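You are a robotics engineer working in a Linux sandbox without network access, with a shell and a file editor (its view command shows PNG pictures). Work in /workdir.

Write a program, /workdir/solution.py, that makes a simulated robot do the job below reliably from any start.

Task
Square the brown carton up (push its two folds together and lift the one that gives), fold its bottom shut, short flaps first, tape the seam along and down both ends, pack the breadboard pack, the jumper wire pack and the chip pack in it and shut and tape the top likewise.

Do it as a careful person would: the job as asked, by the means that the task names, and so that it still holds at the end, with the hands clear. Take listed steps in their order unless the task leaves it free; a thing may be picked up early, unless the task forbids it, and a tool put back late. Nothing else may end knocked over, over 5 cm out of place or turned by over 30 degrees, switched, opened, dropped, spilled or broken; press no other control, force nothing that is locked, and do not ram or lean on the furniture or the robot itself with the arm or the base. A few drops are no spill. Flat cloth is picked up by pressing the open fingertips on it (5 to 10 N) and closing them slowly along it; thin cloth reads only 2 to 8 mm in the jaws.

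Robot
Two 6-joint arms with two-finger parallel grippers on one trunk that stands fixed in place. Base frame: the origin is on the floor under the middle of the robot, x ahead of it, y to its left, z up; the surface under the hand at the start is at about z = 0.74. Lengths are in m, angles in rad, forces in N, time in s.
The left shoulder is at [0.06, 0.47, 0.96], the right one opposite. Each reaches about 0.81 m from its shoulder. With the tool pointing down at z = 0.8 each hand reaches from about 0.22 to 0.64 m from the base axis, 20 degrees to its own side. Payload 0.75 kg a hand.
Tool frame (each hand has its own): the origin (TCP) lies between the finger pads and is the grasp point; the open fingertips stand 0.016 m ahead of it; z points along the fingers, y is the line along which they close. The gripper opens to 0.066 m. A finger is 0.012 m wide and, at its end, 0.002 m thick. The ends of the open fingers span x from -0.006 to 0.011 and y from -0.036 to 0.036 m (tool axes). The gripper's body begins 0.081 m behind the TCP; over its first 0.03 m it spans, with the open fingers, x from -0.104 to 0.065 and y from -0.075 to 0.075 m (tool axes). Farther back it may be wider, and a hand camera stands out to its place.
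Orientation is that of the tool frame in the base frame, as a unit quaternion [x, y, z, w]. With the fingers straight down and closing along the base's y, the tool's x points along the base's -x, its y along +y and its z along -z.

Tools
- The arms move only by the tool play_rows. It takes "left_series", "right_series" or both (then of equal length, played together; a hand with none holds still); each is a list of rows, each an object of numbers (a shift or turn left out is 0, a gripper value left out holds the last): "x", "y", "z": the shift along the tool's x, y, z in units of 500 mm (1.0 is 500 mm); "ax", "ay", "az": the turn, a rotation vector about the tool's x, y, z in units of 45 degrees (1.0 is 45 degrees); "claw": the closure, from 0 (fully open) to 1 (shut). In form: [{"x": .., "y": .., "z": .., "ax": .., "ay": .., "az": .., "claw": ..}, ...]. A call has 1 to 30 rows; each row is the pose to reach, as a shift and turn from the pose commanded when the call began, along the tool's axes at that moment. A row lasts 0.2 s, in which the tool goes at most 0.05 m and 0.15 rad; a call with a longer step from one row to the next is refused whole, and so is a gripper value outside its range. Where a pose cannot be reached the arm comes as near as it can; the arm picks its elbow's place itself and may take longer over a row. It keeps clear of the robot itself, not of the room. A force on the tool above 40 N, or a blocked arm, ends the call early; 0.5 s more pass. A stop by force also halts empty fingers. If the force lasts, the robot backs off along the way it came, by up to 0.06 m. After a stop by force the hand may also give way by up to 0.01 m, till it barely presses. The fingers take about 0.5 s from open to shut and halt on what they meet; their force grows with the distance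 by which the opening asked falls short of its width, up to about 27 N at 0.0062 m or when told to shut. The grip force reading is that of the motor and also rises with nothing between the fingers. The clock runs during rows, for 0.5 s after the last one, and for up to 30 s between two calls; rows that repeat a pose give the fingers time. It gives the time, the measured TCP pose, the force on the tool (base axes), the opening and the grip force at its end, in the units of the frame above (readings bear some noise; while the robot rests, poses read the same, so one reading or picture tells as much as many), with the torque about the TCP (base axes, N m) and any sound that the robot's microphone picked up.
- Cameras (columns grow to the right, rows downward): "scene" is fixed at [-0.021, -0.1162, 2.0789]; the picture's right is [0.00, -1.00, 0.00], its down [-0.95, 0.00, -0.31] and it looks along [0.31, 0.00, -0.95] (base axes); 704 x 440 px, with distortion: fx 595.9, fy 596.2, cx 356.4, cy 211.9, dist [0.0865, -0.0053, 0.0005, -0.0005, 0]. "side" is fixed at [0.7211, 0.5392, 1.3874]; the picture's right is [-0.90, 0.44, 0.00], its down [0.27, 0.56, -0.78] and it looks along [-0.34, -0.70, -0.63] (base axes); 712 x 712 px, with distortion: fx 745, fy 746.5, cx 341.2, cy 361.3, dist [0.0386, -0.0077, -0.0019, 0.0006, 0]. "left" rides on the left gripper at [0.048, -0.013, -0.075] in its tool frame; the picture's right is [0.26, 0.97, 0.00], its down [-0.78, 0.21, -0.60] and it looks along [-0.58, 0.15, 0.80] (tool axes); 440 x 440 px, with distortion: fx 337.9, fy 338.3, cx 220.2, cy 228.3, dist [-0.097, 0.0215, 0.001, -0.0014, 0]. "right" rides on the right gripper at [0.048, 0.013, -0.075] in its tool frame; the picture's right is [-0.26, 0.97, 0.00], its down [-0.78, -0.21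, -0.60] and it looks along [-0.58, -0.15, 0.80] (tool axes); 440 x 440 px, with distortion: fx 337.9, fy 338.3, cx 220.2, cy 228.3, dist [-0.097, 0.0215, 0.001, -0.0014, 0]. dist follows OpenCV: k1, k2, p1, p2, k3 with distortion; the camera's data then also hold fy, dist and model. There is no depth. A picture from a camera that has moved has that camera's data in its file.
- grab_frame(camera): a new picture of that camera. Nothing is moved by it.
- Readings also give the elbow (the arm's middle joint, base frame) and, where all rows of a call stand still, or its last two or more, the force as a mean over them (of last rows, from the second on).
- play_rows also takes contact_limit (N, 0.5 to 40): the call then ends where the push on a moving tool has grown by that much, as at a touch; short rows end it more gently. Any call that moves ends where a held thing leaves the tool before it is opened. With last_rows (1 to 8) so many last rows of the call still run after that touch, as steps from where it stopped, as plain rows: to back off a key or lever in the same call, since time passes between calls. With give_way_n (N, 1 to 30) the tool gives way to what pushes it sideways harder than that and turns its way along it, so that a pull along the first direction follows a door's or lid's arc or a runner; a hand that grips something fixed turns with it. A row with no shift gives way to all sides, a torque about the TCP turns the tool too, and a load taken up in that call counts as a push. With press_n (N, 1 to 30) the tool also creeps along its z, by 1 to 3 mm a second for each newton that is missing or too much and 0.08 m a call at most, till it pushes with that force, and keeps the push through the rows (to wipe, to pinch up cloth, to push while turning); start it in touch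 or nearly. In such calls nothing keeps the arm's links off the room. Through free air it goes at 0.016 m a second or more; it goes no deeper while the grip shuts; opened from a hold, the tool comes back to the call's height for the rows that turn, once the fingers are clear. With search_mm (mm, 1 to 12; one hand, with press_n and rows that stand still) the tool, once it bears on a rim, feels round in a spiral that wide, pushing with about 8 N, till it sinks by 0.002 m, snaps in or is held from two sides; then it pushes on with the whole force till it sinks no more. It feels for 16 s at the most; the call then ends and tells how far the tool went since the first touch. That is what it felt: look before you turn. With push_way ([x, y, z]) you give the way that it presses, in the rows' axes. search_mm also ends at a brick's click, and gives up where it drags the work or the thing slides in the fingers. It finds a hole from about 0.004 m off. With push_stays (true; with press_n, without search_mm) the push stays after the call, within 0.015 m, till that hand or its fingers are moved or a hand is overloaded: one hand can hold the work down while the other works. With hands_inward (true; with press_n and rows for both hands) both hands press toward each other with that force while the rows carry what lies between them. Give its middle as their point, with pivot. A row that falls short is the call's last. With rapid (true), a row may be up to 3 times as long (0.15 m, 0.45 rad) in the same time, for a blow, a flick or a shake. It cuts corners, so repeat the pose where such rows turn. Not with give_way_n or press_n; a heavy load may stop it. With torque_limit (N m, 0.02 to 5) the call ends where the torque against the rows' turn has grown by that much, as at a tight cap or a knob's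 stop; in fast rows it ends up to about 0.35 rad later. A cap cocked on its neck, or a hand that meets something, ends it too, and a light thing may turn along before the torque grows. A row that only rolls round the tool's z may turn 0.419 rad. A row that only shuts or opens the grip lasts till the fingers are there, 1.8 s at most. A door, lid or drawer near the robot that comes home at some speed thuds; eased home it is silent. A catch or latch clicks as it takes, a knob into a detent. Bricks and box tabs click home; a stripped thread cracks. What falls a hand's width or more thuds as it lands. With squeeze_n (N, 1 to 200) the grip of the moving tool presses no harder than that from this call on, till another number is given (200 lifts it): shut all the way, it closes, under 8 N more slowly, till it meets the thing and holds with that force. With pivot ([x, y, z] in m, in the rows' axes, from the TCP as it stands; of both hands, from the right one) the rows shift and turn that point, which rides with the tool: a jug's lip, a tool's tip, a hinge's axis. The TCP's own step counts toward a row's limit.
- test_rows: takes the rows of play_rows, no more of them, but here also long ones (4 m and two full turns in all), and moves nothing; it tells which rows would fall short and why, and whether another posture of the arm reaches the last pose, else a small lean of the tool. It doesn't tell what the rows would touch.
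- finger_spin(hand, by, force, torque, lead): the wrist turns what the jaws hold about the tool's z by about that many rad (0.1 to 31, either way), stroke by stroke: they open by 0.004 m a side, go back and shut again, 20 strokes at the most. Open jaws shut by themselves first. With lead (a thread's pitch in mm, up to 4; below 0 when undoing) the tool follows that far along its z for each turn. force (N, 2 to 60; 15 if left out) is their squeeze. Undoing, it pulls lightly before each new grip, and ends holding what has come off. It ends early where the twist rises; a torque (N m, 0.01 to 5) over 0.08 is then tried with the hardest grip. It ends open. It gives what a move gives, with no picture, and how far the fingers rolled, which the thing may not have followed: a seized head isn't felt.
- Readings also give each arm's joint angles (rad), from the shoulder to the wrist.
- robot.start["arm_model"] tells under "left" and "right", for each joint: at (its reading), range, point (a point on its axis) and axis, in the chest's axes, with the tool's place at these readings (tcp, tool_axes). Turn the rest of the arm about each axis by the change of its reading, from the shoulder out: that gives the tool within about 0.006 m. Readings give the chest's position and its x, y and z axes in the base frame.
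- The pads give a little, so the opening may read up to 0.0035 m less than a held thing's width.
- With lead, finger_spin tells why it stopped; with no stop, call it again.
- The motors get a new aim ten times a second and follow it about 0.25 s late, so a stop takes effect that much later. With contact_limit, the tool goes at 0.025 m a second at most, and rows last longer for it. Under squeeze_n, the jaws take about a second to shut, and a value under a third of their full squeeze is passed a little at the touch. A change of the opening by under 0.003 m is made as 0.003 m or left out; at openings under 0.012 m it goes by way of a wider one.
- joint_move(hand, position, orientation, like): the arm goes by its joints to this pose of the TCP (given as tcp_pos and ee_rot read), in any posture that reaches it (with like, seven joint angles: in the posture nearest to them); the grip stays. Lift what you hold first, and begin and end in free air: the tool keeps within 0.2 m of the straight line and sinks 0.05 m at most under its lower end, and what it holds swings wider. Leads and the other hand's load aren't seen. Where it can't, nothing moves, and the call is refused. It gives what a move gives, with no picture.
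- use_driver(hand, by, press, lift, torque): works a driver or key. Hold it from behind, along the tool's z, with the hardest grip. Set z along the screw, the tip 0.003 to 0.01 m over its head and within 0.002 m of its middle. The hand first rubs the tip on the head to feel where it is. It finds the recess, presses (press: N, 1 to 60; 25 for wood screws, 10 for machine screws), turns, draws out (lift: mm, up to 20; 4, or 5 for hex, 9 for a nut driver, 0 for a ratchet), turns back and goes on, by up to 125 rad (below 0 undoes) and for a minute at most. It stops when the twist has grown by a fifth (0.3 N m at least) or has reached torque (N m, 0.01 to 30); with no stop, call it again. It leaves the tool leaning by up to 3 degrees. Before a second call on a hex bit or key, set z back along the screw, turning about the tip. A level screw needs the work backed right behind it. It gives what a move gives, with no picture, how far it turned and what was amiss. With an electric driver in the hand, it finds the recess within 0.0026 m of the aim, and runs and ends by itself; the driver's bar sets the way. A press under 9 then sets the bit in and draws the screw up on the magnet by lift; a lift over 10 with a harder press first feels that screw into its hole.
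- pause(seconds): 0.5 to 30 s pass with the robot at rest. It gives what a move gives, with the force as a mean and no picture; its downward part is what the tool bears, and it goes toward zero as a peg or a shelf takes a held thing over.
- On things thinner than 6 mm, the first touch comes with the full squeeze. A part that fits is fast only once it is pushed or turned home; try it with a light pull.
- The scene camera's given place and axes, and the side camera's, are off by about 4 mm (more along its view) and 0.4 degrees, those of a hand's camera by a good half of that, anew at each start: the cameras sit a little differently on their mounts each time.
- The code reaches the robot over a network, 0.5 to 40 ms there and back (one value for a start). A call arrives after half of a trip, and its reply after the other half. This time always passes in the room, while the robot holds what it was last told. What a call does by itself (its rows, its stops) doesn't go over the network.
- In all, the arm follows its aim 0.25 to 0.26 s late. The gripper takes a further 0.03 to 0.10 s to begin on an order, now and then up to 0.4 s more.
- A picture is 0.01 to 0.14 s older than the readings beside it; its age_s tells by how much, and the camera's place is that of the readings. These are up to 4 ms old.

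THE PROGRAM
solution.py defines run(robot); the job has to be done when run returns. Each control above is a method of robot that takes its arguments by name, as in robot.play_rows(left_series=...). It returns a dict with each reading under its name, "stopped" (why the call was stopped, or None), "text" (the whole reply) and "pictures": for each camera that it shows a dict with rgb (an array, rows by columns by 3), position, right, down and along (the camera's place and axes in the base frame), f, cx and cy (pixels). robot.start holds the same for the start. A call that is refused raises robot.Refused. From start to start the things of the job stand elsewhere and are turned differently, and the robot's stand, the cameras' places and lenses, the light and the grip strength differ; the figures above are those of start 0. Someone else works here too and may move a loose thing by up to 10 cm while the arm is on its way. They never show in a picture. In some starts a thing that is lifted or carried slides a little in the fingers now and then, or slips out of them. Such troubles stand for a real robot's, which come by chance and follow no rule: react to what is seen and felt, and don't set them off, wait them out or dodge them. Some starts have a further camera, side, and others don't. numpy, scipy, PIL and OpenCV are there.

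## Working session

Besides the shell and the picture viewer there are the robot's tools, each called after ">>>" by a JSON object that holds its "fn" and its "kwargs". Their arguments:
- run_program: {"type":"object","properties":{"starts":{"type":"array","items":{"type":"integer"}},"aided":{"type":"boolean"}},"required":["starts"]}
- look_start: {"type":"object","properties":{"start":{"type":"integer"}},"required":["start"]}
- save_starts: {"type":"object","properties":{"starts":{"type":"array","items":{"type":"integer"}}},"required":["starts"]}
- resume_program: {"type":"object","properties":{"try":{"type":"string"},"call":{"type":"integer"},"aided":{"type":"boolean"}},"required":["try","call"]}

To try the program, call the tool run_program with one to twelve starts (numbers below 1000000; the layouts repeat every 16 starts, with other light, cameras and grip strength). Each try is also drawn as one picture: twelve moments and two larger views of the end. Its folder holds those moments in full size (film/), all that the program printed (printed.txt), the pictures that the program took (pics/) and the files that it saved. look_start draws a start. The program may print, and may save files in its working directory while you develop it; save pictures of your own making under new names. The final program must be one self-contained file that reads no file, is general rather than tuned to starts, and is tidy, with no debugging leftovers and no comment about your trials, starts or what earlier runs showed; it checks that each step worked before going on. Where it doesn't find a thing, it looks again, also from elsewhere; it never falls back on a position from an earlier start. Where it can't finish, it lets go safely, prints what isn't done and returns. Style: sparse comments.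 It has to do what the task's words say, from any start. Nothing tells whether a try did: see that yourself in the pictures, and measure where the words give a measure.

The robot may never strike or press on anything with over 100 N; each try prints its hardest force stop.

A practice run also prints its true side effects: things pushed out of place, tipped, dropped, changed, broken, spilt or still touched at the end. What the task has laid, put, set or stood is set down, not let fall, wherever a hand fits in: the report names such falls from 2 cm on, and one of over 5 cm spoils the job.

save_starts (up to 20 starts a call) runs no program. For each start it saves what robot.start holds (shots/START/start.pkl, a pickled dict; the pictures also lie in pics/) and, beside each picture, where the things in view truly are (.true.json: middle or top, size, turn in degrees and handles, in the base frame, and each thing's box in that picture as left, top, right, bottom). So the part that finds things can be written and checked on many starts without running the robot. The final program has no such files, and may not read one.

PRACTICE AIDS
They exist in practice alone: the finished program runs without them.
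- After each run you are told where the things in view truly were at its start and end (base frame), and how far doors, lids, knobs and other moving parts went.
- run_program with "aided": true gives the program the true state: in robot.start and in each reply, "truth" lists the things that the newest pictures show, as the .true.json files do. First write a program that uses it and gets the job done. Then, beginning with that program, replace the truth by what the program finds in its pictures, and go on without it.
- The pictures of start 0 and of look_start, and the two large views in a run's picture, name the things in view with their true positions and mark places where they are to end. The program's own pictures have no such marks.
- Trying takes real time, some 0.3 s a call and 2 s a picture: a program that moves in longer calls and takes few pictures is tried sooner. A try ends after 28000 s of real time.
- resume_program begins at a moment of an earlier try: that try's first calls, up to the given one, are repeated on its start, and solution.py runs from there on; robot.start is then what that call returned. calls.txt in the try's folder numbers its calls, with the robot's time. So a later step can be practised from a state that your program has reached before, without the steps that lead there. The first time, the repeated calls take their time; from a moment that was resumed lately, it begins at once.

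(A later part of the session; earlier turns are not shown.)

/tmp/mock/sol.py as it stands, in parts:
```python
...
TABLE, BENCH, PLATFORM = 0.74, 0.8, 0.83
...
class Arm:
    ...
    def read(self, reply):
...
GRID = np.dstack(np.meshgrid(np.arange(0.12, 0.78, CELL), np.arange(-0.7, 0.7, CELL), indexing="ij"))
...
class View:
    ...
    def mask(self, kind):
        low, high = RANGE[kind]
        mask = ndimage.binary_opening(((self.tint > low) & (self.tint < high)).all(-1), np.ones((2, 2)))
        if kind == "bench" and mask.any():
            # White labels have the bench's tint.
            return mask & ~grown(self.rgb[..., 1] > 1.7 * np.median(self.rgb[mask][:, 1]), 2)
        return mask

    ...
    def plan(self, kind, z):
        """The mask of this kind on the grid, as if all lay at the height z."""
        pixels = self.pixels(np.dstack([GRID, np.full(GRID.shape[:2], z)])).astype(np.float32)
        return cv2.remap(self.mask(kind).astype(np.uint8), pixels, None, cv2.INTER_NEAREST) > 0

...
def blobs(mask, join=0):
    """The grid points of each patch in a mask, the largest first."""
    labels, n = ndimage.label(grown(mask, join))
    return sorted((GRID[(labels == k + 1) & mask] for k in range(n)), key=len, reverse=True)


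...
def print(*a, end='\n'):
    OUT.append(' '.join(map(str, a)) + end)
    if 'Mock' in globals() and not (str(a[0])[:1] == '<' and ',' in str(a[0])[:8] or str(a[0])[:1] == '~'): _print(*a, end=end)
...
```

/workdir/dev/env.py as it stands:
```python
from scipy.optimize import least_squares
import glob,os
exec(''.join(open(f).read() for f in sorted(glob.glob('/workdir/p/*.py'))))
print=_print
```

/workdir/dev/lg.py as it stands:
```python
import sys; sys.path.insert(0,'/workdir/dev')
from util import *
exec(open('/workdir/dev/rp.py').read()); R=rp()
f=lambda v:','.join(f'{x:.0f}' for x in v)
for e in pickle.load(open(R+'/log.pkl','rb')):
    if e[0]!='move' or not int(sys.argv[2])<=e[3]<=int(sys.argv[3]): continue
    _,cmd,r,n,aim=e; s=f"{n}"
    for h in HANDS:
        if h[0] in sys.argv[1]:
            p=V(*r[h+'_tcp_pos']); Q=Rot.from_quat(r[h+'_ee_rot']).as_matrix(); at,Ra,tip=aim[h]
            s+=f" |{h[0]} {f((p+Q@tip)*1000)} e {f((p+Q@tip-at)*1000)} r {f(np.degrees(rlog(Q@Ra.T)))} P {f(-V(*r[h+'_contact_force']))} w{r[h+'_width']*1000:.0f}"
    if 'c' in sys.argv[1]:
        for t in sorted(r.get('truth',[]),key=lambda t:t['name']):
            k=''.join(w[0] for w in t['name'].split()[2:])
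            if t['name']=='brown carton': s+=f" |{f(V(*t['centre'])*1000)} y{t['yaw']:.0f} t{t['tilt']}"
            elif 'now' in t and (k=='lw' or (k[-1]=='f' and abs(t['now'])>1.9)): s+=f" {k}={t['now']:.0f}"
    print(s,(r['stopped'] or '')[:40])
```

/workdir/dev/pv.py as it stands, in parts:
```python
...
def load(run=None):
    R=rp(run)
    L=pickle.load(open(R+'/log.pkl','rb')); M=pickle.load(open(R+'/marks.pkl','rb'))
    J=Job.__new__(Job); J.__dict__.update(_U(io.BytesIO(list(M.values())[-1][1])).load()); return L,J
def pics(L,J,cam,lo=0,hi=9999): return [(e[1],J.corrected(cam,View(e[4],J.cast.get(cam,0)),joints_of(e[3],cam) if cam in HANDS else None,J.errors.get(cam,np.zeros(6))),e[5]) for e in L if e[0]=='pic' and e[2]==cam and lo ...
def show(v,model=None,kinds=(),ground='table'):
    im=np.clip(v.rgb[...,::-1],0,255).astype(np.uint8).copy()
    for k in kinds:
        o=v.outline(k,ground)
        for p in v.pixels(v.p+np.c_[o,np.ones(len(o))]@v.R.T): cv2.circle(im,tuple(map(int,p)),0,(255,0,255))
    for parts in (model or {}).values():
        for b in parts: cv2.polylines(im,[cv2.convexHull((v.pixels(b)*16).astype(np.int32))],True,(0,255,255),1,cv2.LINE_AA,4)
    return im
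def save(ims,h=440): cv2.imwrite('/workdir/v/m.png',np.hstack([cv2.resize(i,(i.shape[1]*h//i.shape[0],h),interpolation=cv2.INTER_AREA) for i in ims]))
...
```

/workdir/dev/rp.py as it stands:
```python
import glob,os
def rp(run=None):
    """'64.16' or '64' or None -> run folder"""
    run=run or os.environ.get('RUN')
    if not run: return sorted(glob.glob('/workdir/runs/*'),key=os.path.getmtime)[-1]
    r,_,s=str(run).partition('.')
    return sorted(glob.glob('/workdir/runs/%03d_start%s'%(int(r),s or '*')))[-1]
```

View /workdir/v/m.png

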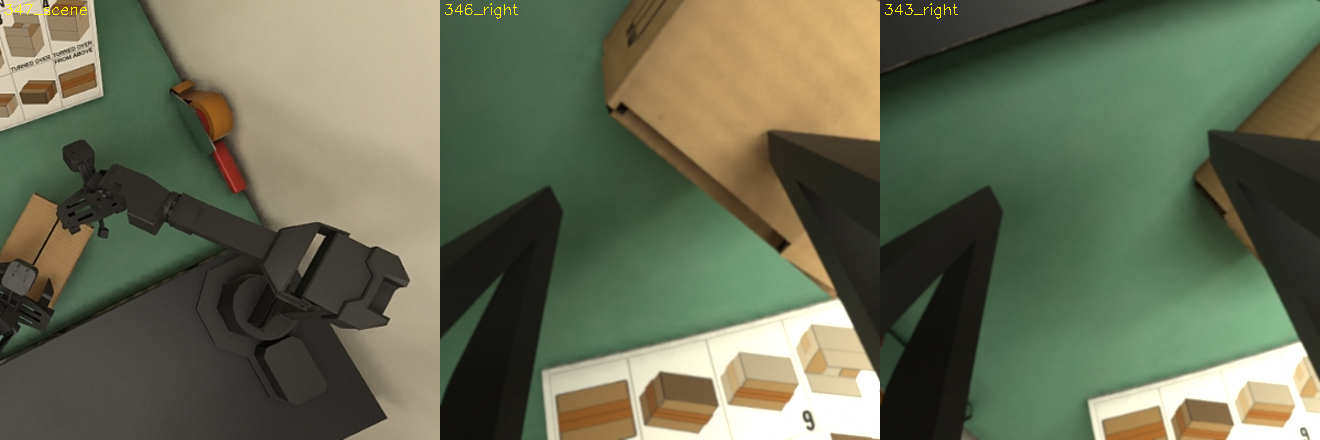

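```bash
cd /workdir; cat > /tmp/a.py <<'E'
exec(open('dev/pv.py').read())
L,J=load('65')
print([(e[1],e[2]) for e in L if e[0]=='pic'][:14])
for e in L:
    T=e[5] if e[0]=='pic' else e[2].get('truth'); n=e[1] if e[0]=='pic' else e[3]
    if 268<n<286: print(n,[(t['centre'],t['yaw'],t['tilt'],t.get('handles')) for t in T if 'gun' in t['name']],end=' ')
ims=[]
for n,v,T in pics(L,J,'scene',275,280)[:2]+pics(L,J,'right',275,280)[:1]:
    im=show(v); im[v.mask('roll')]=(255,0,255); im[v.mask('red')]=(255,255,0)
    ims.append(im[:440,-440:]); print(n,[(len(b),b.mean(0)) for b in blobs(v.plan('roll',TABLE+0.07)&(GRID[...,0]<0.66),1)[:2]],[(len(b),b.mean(0)) for b in blobs(v.plan('red',TABLE+0.04),1)[:2]],v.p)
save(ims)
E
python3 /tmp/a.py; RUN=65 python3 dev/lg.py lc 268 273 | cut -c1-200
```

```text
[(258, 'scene'), (260, 'right'), (263, 'scene'), (264, 'right'), (275, 'scene'), (277, 'right'), (278, 'scene'), (280, 'right'), (281, 'scene'), (283, 'right'), (284, 'scene'), (289, 'scene'), (291, 'right'), (292, 'scene')]
269 [([0.425, -0.484, 0.813], 2.0, 1, [[0.332, -0.506, 0.813]])] 270 [([0.443, -0.619, 0.786], 1.0, 90, [[0.352, -0.621, 0.758]])] 271 [([0.443, -0.619, 0.786], 1.0, 90, [[0.352, -0.621, 0.758]])] 272 [([0.443, -0.619, 0.786], 1.0, 90, [[0.352, -0.621, 0.758]])] 273 [([0.443, -0.619, 0.786], 1.0, 90, [[0.352, -0.621, 0.758]])] 274 [([0.443, -0.619, 0.786], 1.0, 90, [[0.352, -0.621, 0.758]])] 275 [([0.443, -0.619, 0.786], 1.0, 90, [[0.352, -0.621, 0.758]])] 276 [([0.443, -0.619, 0.786], 1.0, 90, [[0.352, -0.621, 0.758]])] 277 [([0.443, -0.619, 0.786], 1.0, 90, [[0.352, -0.621, 0.758]])] 278 [([0.443, -0.619, 0.786], 1.0, 90, [[0.352, -0.621, 0.758]])] 279 [([0.443, -0.619, 0.786], 1.0, 90, [[0.352, -0.621, 0.758]])] 280 [] 281 [] 282 [] 283 [] 284 [] 285 [([0.443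, -0.619, 0.786], 1.0, 90, [[0.352, -0.621, 0.758]])] 275 [(1408, array([ 0.4785, -0.6303])), (133, array([ 0.5701, -0.5955]))] [(899, array([ 0.3465, -0.6078])), (480, array([0.3832, 0.477 ]))] [ 0.2455 -0.1222  1.7748]
278 [(1028, array([ 0.4847, -0.6243])), (135, array([ 0.5695, -0.5951]))] [(481, array([0.3835, 0.477 ])), (398, array([0.3839, 0.5179]))] [ 0.2455 -0.1222  1.7748]
277 [(2062, array([ 0.4851, -0.6403]))] [(643, array([ 0.3786, -0.6067])), (342, array([ 0.5091, -0.6248]))] [ 0.3109 -0.4388  1.0227]
268 |l 282,-109,915 e -7,-2,-1 r -1,1,0 P -0,2,-20 w66 |283,-156,861 y-57 t90 bbf=90 btf=4 fbf=90 ftf=-3 lbf=90 lw=88 rbf=90 
269 |l 282,-109,915 e -7,-2,-1 r -1,1,0 P 1,3,-20 w66 |283,-156,861 y-57 t90 bbf=90 btf=4 fbf=90 ftf=-3 lbf=90 lw=88 rbf=90 
270 |l 281,-111,918 e -9,-4,2 r -1,1,0 P 2,-3,-6 w66 |282,-157,861 y-57 t90 bbf=87 btf=3 fbf=86 lbf=90 lw=88 rbf=90 stopped in row 6 (right hand): the held 
271 |l 281,-111,919 e -9,-4,2 r -1,1,0 P 3,-2,-5 w66 |282,-158,861 y-57 t90 bbf=86 btf=2 fbf=84 lbf=90 lw=88 rbf=90 
272 |l 281,-111,919 e -9,-4,3 r -1,0,0 P 1,-3,-6 w66 |282,-158,861 y-57 t90 bbf=86 btf=2 fbf=84 lbf=90 lw=88 rbf=90 
273 |l 281,-111,920 e -9,-4,3 r -2,0,0 P 2,-3,-5 w66 |282,-158,861 y-57 t90 bbf=85 btf=2 fbf=83 lbf=89 lw=88 rbf=90 
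```

```bash
cd /workdir && wc -l p/*.py && cat p/o_tape.py
```

```text
  137 p/a_geo.py
  243 p/b_arms.py
  241 p/c_eye.py
  187 p/d_look.py
  199 p/e_packs.py
  252 p/m_job.py
   92 p/n_flaps.py
  210 p/o_tape.py
  143 p/q_job.py
  112 p/z_dev.py
 1816 total


# Handling the tape gun

GUN_TOOL = Ry(-38) @ DOWN
ROLLER, ROLLER_RADIUS = GUN_TOOL.T @ V(0.1883, -0.0327, 0.003), 0.0125
GUN_WEIGHT, GUN_HIGH, GUN_AT = UP * 4.5, (V(0.38, -0.42, 1.06), Rz(20) @ GUN_TOOL), Gun(0.46, -0.46, 10)


class GunHandling(Folding):
    gun_home, gun_taken = None, False

    def find_gun(self):
        gun = self.search("tape gun", self.spot_gun, ["right"])
        x, y, z = gun.c - gun.W[:, 0] * 0.04
        for q in self.vantages("right", V(np.clip(x, 0.3, 0.55), max(y, -0.5), z), (0.3, 0.26))[:1]:
            self.peer("right", q)
            closer, agree = gun.refitted([self.look("right")], 0.005)
            if agree > 60:
                return closer
        return gun

    def followed(self, poses, bend):
        """As many of the poses as the right hand can pass through, clear of the wall, the platform and the carton."""
        R, last = self.right, None
        for k, (p, axes) in enumerate(poses):
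            q, points = R.posture(p, axes, bend), p + HAND_POINTS @ axes.T
            x, y, z = points[HAND_POINTS[:, 2] < -0.05].T
            easy = R.margin(q) > 0.06 and q[2] > 0.5 and abs(q[3]) < 2.2 and abs(q[4]) > 0.22 and (not k or np.abs(q - last).max() < 0.8)
            clear = y.min() > self.table_edge - 0.015 and (z > np.where(x < 0.195, PLATFORM, TABLE) + 0.01).all()
            if not (easy and clear) or self.carton.holds(points, 0.01).any():
                return poses[:k]
            last = q
        return poses

    def over_gun(self, gun, height):
        """The hand pitches up as far as needed to keep the wrist from going straight."""
        p, R = gun.grip()
        for pitch in np.arange(0, 1 + 400 * height):
            q = self.right.posture(p + UP * height, R @ Ry(-pitch))
            if q is None or q[4] > 0.35:
                break
        return p + UP * height, R @ Ry(-pitch)

    def can_take(self, gun):
        return gun.side > 0 and len(self.followed([self.over_gun(gun, height) for height in (0.045, 0.03, 0.012, 0)], -1)) == 4

    def gun_spot(self):
        return self.gun_home if self.gun_home and self.can_take(self.gun_home) else GUN_AT

    def shut_on_gun(self, gun, **options):
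        self.go({"right": (None, None, 1)}, hold=5, **options)
        if not 0.018 < self.right.width < 0.036:
            raise Trouble("the fingers missed the tape gun")
        self.gun_home = self.gun_home or gun

    def take_gun(self):
        gun = self.find_gun()
        for _ in range(5):
            if self.can_take(gun):
                break
            self.move_gun(gun, self.gun_spot())
            gun = self.find_gun()
        self.swing({"right": GUN_HIGH})
        self.swing({"right": (*self.over_gun(gun, 0.045), 0)}, bend=-1)
        again, agree = gun.refitted([self.look(), self.look("right")])
        if agree < 30 or gun.apart(again)[0] > 0.006:
            raise Trouble("the tape gun has been moved")
        self.steer({"right": self.over_gun(gun, 0.012)})
        self.steer({"right": self.over_gun(gun, 0)}, step=0.006)
        self.settle(["right"], 0.001)
        self.shut_on_gun(gun)
        self.gun_taken = True
        self.steer({"right": self.over_gun(gun, 0.045)}, brace={"right": GUN_WEIGHT})
        self.swing({"right": GUN_HIGH})
        self.right.use(ROLLER)

    def holds_gun(self):
        self.gun_taken &= self.right.width > 0.004
        return self.gun_taken

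    def return_gun(self):
        spot = self.gun_spot()
        self.right.use(np.zeros(3))
        self.swing({"right": GUN_HIGH})
        self.swing({"right": self.over_gun(spot, 0.045)}, bend=-1)
        self.steer({"right": self.over_gun(spot, 0.015)}, brace={"right": GUN_WEIGHT})
        self.steer({"right": self.over_gun(spot, 0.001)}, brace={"right": GUN_WEIGHT}, step=0.008)
        self.gun_taken = False
        self.go({"right": (None, None, 0)}, hold=3)
        self.go({"right": self.over_gun(spot, 0.045)})
        self.rest(["right"])

    def move_gun(self, gun, goal):
        """Draw the lying gun toward the goal, as far as one grasp allows."""
        if abs(gun.apart(goal)[1]) > 60:
            goal = GUN_AT
        ways = []
        for lean, pitch, spin, bend in product((0, 15, -15, 30, -30), (-10, 10, -38, -55), (0, 180), (1, -1)):
            poses = [gun.toward(goal, part).grip(0.105, pitch, lean, spin) for part in np.linspace(0, 1, 13)]
            p, R = poses[0]
            ways.append((self.followed([(p + UP * 0.04 - R[:, 2] * 0.04, R), (p + UP * 0.04, R)] + poses, bend), bend))
        poses, bend = max(ways, key=lambda way: len(way[0]))
        if len(poses) < 5:
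            raise Trouble("the tape gun is out of reach")
        self.swing({"right": (*poses[0], 0.25)}, bend=bend)
        for pose in poses[1:3]:
            self.steer({"right": pose}, step=0.01)
        self.shut_on_gun(gun)
        self.go({"right": [(p + UP * 0.002, R) for p, R in poses[3:]]}, 0.012)
        self.steer({"right": ()})
        self.go({"right": (None, None, 0.25)}, hold=3)
        self.go({"right": (self.right.at + UP * 0.04,)}, 0.015)
        self.rest(["right"])


# Taping

WALL = ENDS + ROLLER_RADIUS


class Taping(GunHandling):
    def roller_room(self, box, u, z, lean, cant=0):
        """The gun upright over the seam, leaning back by `lean`; z counts from the shut flaps.
        Gives the room that the joints have there, and the pose."""
        at, R = box.at(u, 0, z + 0.002), box.W @ Ry(cant) @ np.column_stack([-UP, -Y, -X]) @ Rz(lean) @ GUN_TOOL
        q = self.right.posture(at - R @ ROLLER, R)
        return -9 if q is None else min(self.right.margin(q), q[2] - 0.43, q[4] - 0.12, -q[5]), (at, R)

    def roller_pose(self, box, u, z, lean):
        """Where the arm has little room, the gun leans less or cants a little."""
        ways = [(lean - less, 0) for less in range(0, 13, 2)] if lean > 55 else [(lean, cant) for cant in (0, -2, 2, -4, 4, -6, 6)]
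        return max((self.roller_room(box, u, z, *way) for way in ways), key=lambda found: min(found[0], 0.15))[1]

    def tape_place(self, end):
        """Where the carton has to stand for the right arm to get at both end walls."""

        def room(place):
            x, y, yaw = place
            return min(self.roller_room(Box(end, x, y, yaw), -WALL, -0.048, 10)[0],
                       self.roller_room(Box(end, x, y, yaw - 2), WALL, -0.052, 64)[0], 0.2)

        return Box(end, *max(product((0.34, 0.33), (-0.12, -0.13, -0.14, -0.15, -0.16), range(27, 41)), key=room))

    def roll(self, box, u, z, lean, ahead=0.0, down=0.0, step=0.008):
        """Move the roller, pressing with these forces; gives how often the tape was heard to take."""
        before = self.heard.count("rip")
        self.steer({"right": self.roller_pose(box, u, z, lean)}, brace={"right": GUN_WEIGHT + box.u * ahead - UP * down}, step=step)
        if not self.holds_gun():
            raise Trouble("the tape gun has slipped out")
        return self.heard.count("rip") - before

    def stick(self, box, side, z, lean):
        """Press the roller against an end wall till the tape takes; gives the u for that, or None."""
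        for depth in np.arange(0, 0.02, 0.003):
            if self.roll(box, side * (WALL - depth), z, lean, -side * 4):
                return side * (WALL - depth)
            if -side * self.right.push @ box.u > 12:
                break

    def hold_aside(self, box):
        """The left hand leaves the seam and holds the carton by the far flap."""
        L = self.left
        L.relax()
        self.go({"left": [(L.at + UP * 0.012,), (L.at + UP * 0.03 + box.u * 0.06,)]}, 0.012)
        L.use(V(0.011, 0, 0.016))
        spot = box.at(0.05, 0.05, 0.005)
        self.swing({"left": (spot + UP * 0.03, box.W @ Rz(-65) @ leaning("left", 45) @ Rz(90), 1)})
        self.steer({"left": (spot + UP * 0.006,)})
        self.steer({"left": (spot,)}, {"left": -UP * 16}, by_force=False)

    def start_strip(self, box):
        """Fetch the gun and run the tape up the right end."""
        self.take_gun()
        ready = self.roller_pose(box, -WALL - 0.045, 0.05, 30)
        self.swing({"right": ready})
        self.roll(box, -WALL - 0.03, -0.049, 18, step=0.02)
        self.roll(box, -WALL - 0.008, -0.048, 11)
        u = self.stick(box, -1, -0.048, 10)
        if u is None:
            self.roll(box, -WALL - 0.03, -0.04, 18)
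            self.go({"right": ready})
            raise Trouble("the tape does not take")
        for z, lean in ((-0.046, 10), (-0.029, 12), (-0.01, 14)):
            self.roll(box, max(u + 0.004, 0.006 - WALL), z, lean, 5)
        return True

    def end_strip(self, box):
        """Run the tape along the seam and down the left end, cut it, and put the gun back."""
        L = self.left
        self.roll(box, -WALL - 0.002, 0.022, 18, 0, -2)
        self.roll(box, 0.008 - ENDS, 0.022, 18, 0, -1)
        self.roll(box, 0.008 - ENDS, ROLLER_RADIUS, 16, 1, 6)
        self.roll(box, -0.045, ROLLER_RADIUS, 14, 1, 7)
        self.hold_aside(box)
        self.roll(box, 0.03, ROLLER_RADIUS, 16, 1, 7)
        self.roll(box, ENDS - 0.006, ROLLER_RADIUS, 24, 1, 7)
        self.roll(box, WALL - 0.004, 0.016, 50)
        self.roll(box, WALL + 0.004, -0.004, 70)
        self.roll(box, WALL + 0.004, -0.011, 70)
        u = self.stick(box, 1, -0.011, 70) or WALL - 0.006
        self.roll(box, u, -0.032, 67, -4)
        self.roll(box, u, -0.052, 62, -4)
        self.roll(box, WALL + 0.014, -0.047, 60)
        for z, lean in ((-0.02, 50), (0.02, 36), (0.07, 15)):
            self.roll(box, WALL + 0.028, z, lean, step=0.012)
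        L.relax()
        self.go({"left": [(L.at + UP * 0.015,), (L.at + UP * 0.05 + box.u * 0.09 + box.v * 0.07,)]}, 0.015)
        self.return_gun()
        self.rest()
```

```bash
cd /workdir && cat p/q_job.py p/z_dev.py && cat dev/x5.py dev/x6.py
```

```text
# The job

class Job(Taping):
    def retreat(self, hands=HANDS):
        """Draw the hands back from the work, and lay down what they still carry."""
        loaded = {h: holds() for h, holds in (("right", self.holds_gun), ("left", self.holds_pack)) if h in hands}
        for h in loaded:
            a = self.arm[h]
            a.relax()
            a.R = a.axes
            with suppress(Trouble):
                if not loaded[h] and 0.001 < a.width < 0.06:
                    self.go({h: (None, None, max(0.0, 0.6 - a.width / 0.066))}, hold=3)
                self.go({h: (a.at + 0.045 * (UP if a.R[2, 2] < -0.77 else -a.R[:, 2]),)}, 0.012)
                while a.at[2] < 1.0:
                    self.go({h: (a.at + UP * 0.05,)}, 0.02)
        for h in loaded:
            a = self.arm[h]
            a.use(np.zeros(3))
            self.travel(h, a.posture(*(GUN_HIGH if h == "right" and loaded[h] else (REST[h], DOWN))))
        if loaded.get("left"):
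            self.lay_aside()
        if loaded.get("right"):
            self.return_gun()
        self.carried = None
        self.rest(hands)

    def attempt(self, act, *arguments, hands=HANDS):
        try:
            return act(*arguments)
        except (Trouble, self.robot.Refused) as trouble:
            print(f"Trying again: {trouble}.")
        try:
            self.retreat(hands)
        except (Trouble, self.robot.Refused):
            self.retreat(hands)

    def until(self, act, done, ends, failure, tries=4):
        """Act on the carton till a look at it shows that done. ends: which way up it may be afterwards."""
        for _ in range(tries):
            self.attempt(act, self.carton)
            self.carton = self.attempt(self.find_carton, ends) or self.find_carton(ends)
            if done(self.carton):
                return
        raise Trouble(failure)

    def prepare(self):
        for h in HANDS:
            self.travel(h, posture(h, REST[h], DOWN))
        self.calibrate()
        self.table_edge = min(-0.62, np.percentile(GRID[self.look().plan("table", TABLE)][:, 1], 0.2))

    def clear_table(self):
        """Set the packs aside on the bench, as the carton needs the table."""
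        self.spots = dict(zip(reversed(PACKS), self.bench_spots()))
        self.rest()
        self.things = {name: self.search(name, partial(self.spot_pack, name), ["left"]) for name in PACKS}
        for _ in range(14):
            waiting = [pack for pack in self.things.values() if pack.ground < BENCH - 0.01]
            if not waiting:
                return self.rest()
            name = min(waiting, key=lambda pack: (self.way_aside(pack) is None, np.linalg.norm(pack.middle - SHOULDER["left"]))).name
            self.attempt(self.set_aside, name)
            self.things[name] = self.find_pack(name)
        raise Trouble("the packs could not be set aside")

    def square_up(self):
        self.carton = None
        self.until(lambda tube: self.square(), lambda tube: tube.shear > 65, ["side"], "the carton does not open", 5)

    def stand_up(self):
        self.until(self.stand, lambda carton: carton.end == "bottom", ["side", "bottom"], "the carton does not stand up")

    def fold(self):
        self.until(self.fold_short, lambda box: min(box.flaps[1::2]) > 50, [self.carton.end], "the short flaps do not stay down")

    def seal(self, box):
        """Shut the long flaps, unless tape holds them already, and lay one strip."""
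        if box.tape > 0.3:
            self.hold_aside(box)
        else:
            goal = self.tape_place(box.end)
            self.fold_long(box, goal)
            self.carton = box = self.examine(goal.c[:2], goal.yaw, [box.end], ["right"])
            if min(box.flaps[::2]) < 70:
                raise Trouble("the long flaps are not held shut")
        for _ in range(5):
            if self.attempt(self.start_strip, box, hands=["right"]):
                return self.end_strip(box)
        raise Trouble("the strip could not be begun")

    def close(self):
        self.gun_home = None
        self.until(self.seal, lambda box: box.tape == 1, [self.carton.end], "the tape does not cover the seam and both ends", 5)
        for _ in range(6):
            gun = self.find_gun()
            far, turned = gun.apart(self.gun_home)
            if far < 0.02 and abs(turned) < 10 and gun.side > 0:
                return self.rest()
            self.attempt(self.move_gun, gun, self.gun_home)
        raise Trouble("the tape gun is not back in its place")

    def shift(self, x, y, yaw):
        end = self.carton.end
        there = lambda box: abs(box.c[1] - y) < 0.02 and abs(box.yaw - yaw) < 7
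        if not there(self.carton):
            self.until(lambda box: self.slide(box, Box(end, x, y, yaw)), there, [end], "the carton does not slide")

    def turn_over(self):
        def flip(box):
            self.shift(*TURN_AT, 0)
            self.flip(self.carton)

        self.until(flip, lambda box: box.end == "top", ["top", "bottom"], "the carton does not turn over")

    def load(self):
        self.shift(*LOAD_AT)
        floor = TABLE + 2 * BOARD
        self.things["carton"] = Pack("carton", self.carton.c, self.carton.yaw, V(SHORT + 0.01, LONG + 0.01, 2 * HIGH))
        for name in PACKS:
            self.until(lambda box: self.stow(name, box, floor), lambda box: self.packed(name, box), ["top"], f"the {name} is not in the carton", 6)
            floor += self.things.pop(name).size[2]


STEPS = (("find the carton", Job.prepare), ("clear the table", Job.clear_table), ("square the carton up", Job.square_up),
         ("stand it bottom up", Job.stand_up), ("fold the short bottom flaps", Job.fold), ("shut and tape the bottom", Job.close),
         ("turn it over", Job.turn_over), ("pack the three packs", Job.load), ("fold the short top flaps", Job.fold),
         ("shut and tape the top", Job.close))


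def run(robot):
    job = Job(robot)
    for k, (_, step) in enumerate(STEPS):
        try:
            step(job)
        except Exception as trouble:
            with suppress(Trouble, robot.Refused):
                job.retreat()
            print(f"Stopped: {trouble}. Not done: {', '.join(what for what, _ in STEPS[k:])}.")
            return
    print("The carton is packed, shut and taped at both ends.")
import pickle as _pk, base64 as _b64, zlib as _z
np.set_printoptions(precision=4, suppress=True, linewidth=150)
LOG = []; MARKS = {}
def ff(v, k=1): return ','.join(f'{x*k:.0f}' for x in v)
class Done(Exception): pass
class Spy:
    def __init__(s, robot, n=0): s.r = robot; s.start = robot.start; s.Refused = robot.Refused; s.n = n; s.truth = robot.start.get('truth', []); s.job = None; s.last = robot.start
    def __getattr__(s, name):
        def call(**kw):
            r = getattr(s.r, name)(**kw); s.n += 1
            if 'truth' in r: s.truth = r['truth']
            if name == 'grab_frame': LOG.append(('pic', s.n, kw['camera'], {k: v for k, v in s.last.items() if k not in ('pictures', 'text')}, r['pictures'][kw['camera']], r.get('truth')))
            elif name != 'test_rows':
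                s.last = r
                LOG.append(('move', {h: s.job.arm[h].cmd for h in HANDS}, {k: v for k, v in r.items() if k != 'pictures'}, s.n, {h: (a.at, a.R, a.tip) for h, a in s.job.arm.items()}))
                s.job.take(r); s.job.heard = s.job.heard[:len(s.job.heard) - len(r.get('heard') or '')]; mark(s.job, str(s.n))
                if r.get('heard'): print(r['heard'].replace('rip', '~').replace(', ', ''), end='')
                if r['stopped']: print(f'STOP@{s.n}', r['stopped'][:70])
                for l in r.get('text', '').split('\n'):
                    if l and not l.startswith(('time_s', 'left_', 'right_', 'left joints', 'right joints', 'heard:', 'chest', 'stops so', 'stopped')): print(f'NOTE@{s.n}', l[:140])
            return r
        return call
def truth(J, cam=None):
    if cam: J.robot.grab_frame(camera=cam if cam != 'side' or 'side' in J.robot.start['pictures'] else 'scene')
    return {t['name'].replace('brown carton ', ''): t for t in J.robot.truth}
def tell(J, tag='', cam=None, hands=(), gun=False):
    T = truth(J, cam); s = f'<{tag}@{J.robot.n}> '
    for n, t in sorted(T.items()):
        k = ''.join(w[0] for w in n.split())
        if 'now' in t and (k == 'lw' or (k[-1] == 'f' and abs(t['now']) > 1.9) or (k == 'rw' and 'left wall' not in T)): s += f"{k}={t['now']:.0f} "
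    for n in ('brown carton', 'red tape gun')[:1 + gun]:
        if n in T: s += f"| {ff(T[n]['centre'], 1000)} y{T[n].get('yaw'):.0f} t{T[n].get('tilt')} "
    for h in hands: a = J.arm[h]; s += f'| {h[0].upper()} {ff(a.pos, 1000)} e {ff(a.pos - a.at, 1000)} P {ff(a.push)} '
    print(s); return T
def gtell(J, box, u, z, lean):
    T = truth(J); g = T.get('red tape gun'); R = J.right; s = f'<{u*1e3:.0f},{z*1e3:.0f},{lean}@{J.robot.n}>'; b = T.get('brown carton')
    if g and g['centre'][2] > 0.78:
        from scipy.optimize import least_squares
        c = V(*g['centre']); hd = V(*g['handles'][0]) - c; R0 = R.axes @ GUN_TOOL.T; y = math.radians(g['yaw'])
        def res(x):
            G = rv(x) @ R0
            return np.r_[(G @ V(-0.0935, -0.0175, 0) - hd) / 0.0005, (math.degrees(math.acos(np.clip(G[2, 2], -1, 1))) - g['tilt']) / 0.4, (G[1, 0] * math.cos(y) - G[0, 0] * math.sin(y)) / 0.01, x / 0.2]
        G = rv(least_squares(res, np.zeros(3)).x) @ R0
        s += ' ro ' + ff(box.W.T @ (c + G @ V(0.141, -0.05, 0) - box.at(0, 0, 0.002)), 1e3) + ' sl ' + ff(np.degrees(rlog(R0.T @ G)))
    s += f' e {ff(box.W.T @ (R.pos - R.at), 1e3)} P {ff(box.W.T @ R.push)}'
    if b and truebox(T) is not None: t = truebox(T); s += f' | {ff(box.W.T @ (t[:3] - box.c), 1e3)} {t[3]:.0f}'
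    print(s)
def truebox(T):
    t = T.get('brown carton')
    if not t or t['centre'][2] < 0.77: return None
    yaw = wrapped(t['yaw'] + 90); up = t['centre'][2] < 0.83
    sh = T.get('left wall', T.get('right wall', {'now': 88}))['now']
    return np.r_[V(*t['centre']) + Rz(yaw) @ V(0.072 * (-1 if up else 1), -0.07 * cos(sh), 0) + UP * HIGH / 2, yaw]
OUT = []; _print = print
def print(*a, end='\n'):
    OUT.append(' '.join(map(str, a)) + end)
    if 'Mock' in globals() and not (str(a[0])[:1] == '<' and ',' in str(a[0])[:8] or str(a[0])[:1] == '~'): _print(*a, end=end)
def after(name, f):
    old = getattr(Job, name)
    def new(J, *a, **k):
        r = old(J, *a, **k); f(J, r, *a); return r
    setattr(Job, name, new)
def _exam(J, b, *a):
    T = truth(J); t = T.get('brown carton'); tb = truebox(T) if b.end != 'side' else t and V(*t['centre'], t['yaw'] + 90)
    print(f'[{b.end}]', ff(b.c[:2], 1e3), f'y{b.yaw:.0f} s{b.shear:.0f}', ff(getattr(b, 'flaps', ())), f'T{b.tape:.2f}', 'err', tb is not None and ff((V(*b.c[:2], b.yaw) - tb[[0, 1, 3]]) * (1e3, 1e3, 1)), end=' '); tell(J)
def _pick(J, r, name, *a):
    t = truth(J).get(name); L = J.left; p = J.things[name]
    print(f'<pick@{J.robot.n}>', name[:4], ff(p.middle, 1e3), int(p.yaw), r and ff(J.carried[1][:2]), r and t and (ff(L.axes.T @ (V(*t['centre']) - L.tcp), 1e3), t['tilt']))
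after('examine', _exam); after('pick', _pick); after('pop', lambda J, *a: tell(J, 'pop', hands=HANDS))
after('roll', lambda J, r, *a: gtell(J, *a[:4])); after('drag', lambda J, r, m: print('drag', len(m), J.robot.n))
after('calibrate', lambda J, r: print('cal', *[ff(np.degrees(a.offsets)) for a in J.arm.values()]))
_retreat = Job.retreat
def retreat(J, *a):
    import sys, traceback; e = sys.exc_info()[1] or sys.last_value
    print(f'!!@{J.robot.n}', str(e)[:70], e and [(f.name, f.lineno) for f in traceback.extract_tb(e.__traceback__)[1:] if f.name not in ('new', 'go', 'steer', 'play')]); _retreat(J, *a)
Job.retreat = retreat
def _init(e, *a): import sys; Exception.__init__(e, *a); sys.last_value = e
Trouble.__init__ = _init
import sys; sys.last_value = None
def _gun(J, g, *a):
    t = truth(J).get('red tape gun'); e = ''
    if t: e = f"true {ff(t['centre'], 1e3)} y{t['yaw']:.0f} t{t['tilt']} err {ff((g.c - g.W @ V(.0367, .0113 * g.side, 0) - t['centre'])[:2], 1e3)}"
    print(f'<gun@{J.robot.n}>', ff(g.c[:2], 1e3), f'y{g.yaw:.0f} s{g.side}', e)
after('find_gun', _gun)
STAGES = [(n, (lambda J, f=f: getattr(J, f.__name__)())) for n, (_, f) in zip('cal park square stand short close flip load short2 close2'.split(), STEPS)]
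import io as _io
class _P(_pk.Pickler):
    def persistent_id(s, o): return o.__name__ if isinstance(o, type) and globals().get(o.__name__) is o and o.__module__ == Done.__module__ else None
class _U(_pk.Unpickler):
    def persistent_load(s, n): return globals()[n]
def mark(J, name):
    f = _io.BytesIO(); _P(f).dump({k: v for k, v in J.__dict__.items() if k not in ('robot',)} | {'reply': {k: v for k, v in getattr(J, 'reply', {}).items() if k != 'pictures'}})
    MARKS[name] = (J.robot.n, f.getvalue())
def devrun(robot, stages):
    spy = Spy(robot, RESUME[1] if RESUME else 0)
    if RESUME:
        J = Job.__new__(Job); J.__dict__.update(_U(_io.BytesIO(_z.decompress(_b64.b64decode(RESUME[2])))).load()); J.robot = spy
        names = [s[0] for s in stages]; stages = stages[names.index(RESUME[0]):]
    else: J = Job(spy)
    spy.job = J
    try:
        for name, f in stages:
            print('==', name, spy.n); mark(J, name); f(J)
        mark(J, 'end')
    except Done: print('gave up')
    except Exception as e:
        import traceback; print('EXC', repr(e)[:200], [(f.name, f.lineno) for f in traceback.extract_tb(e.__traceback__)[1:]], 'call', spy.n)
    finally:
        open('dev.txt', 'w').write(''.join(OUT)); 'Mock' in globals() or _print(*[l[:150] for l in ''.join(OUT).splitlines() if '!!' in l or 'EXC' in l or 'NOTE' in l][:8], sep='\n')
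        _pk.dump(LOG, open('log.pkl', 'wb')); _pk.dump(MARKS, open('marks.pkl', 'wb'))
def DBG(fits, cost, errors):
    f = sorted(fits, key=cost); print('   ', *[f"{ff(x.flaps) or int(x.shear)}:{cost(x):.0f}" for x in f[:4]], f'n{len(errors(f[0]))} {(np.abs(errors(f[0])) < 3).mean():.2f}')
UNTIL='close2'
def run(robot): devrun(robot,STAGES[:[n for n,f in STAGES].index(UNTIL)+1])
def drops(J):
    J.table_edge=-0.628; box=J.carton=Box('bottom',.346,-.119,33,90,90,90,90,90); J.gun_home=None
    ready=J.roller_pose(box,-WALL-0.045,0.05,30)
    for k,part in enumerate((0,0.5,0,1,0.25,0.75,0,1)):
        for _ in range(4):
            if J.attempt(lambda: J.take_gun() or True, hands=['right']): break
        else: raise Done
        R=J.right; q0=R.goal; q1=R.posture(ready[0]-ready[1]@ROLLER,ready[1]); R.use(np.zeros(3))
        try:
            J.swing({'right':R.fk(q0+(q1-q0)*part)})
            J.go({'right':(None,None,0)},hold=6)
        except Trouble as e: print('slip',e)
        J.gun_taken=False; J.rest(['right']); t=truth(J,'scene').get('red tape gun')
        print('NOTE drop',part,t and (t['centre'],t['yaw'],t['tilt']))
        if t and t['tilt']>20: raise Done
def run(robot): devrun(robot,[('drops',drops)])
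```

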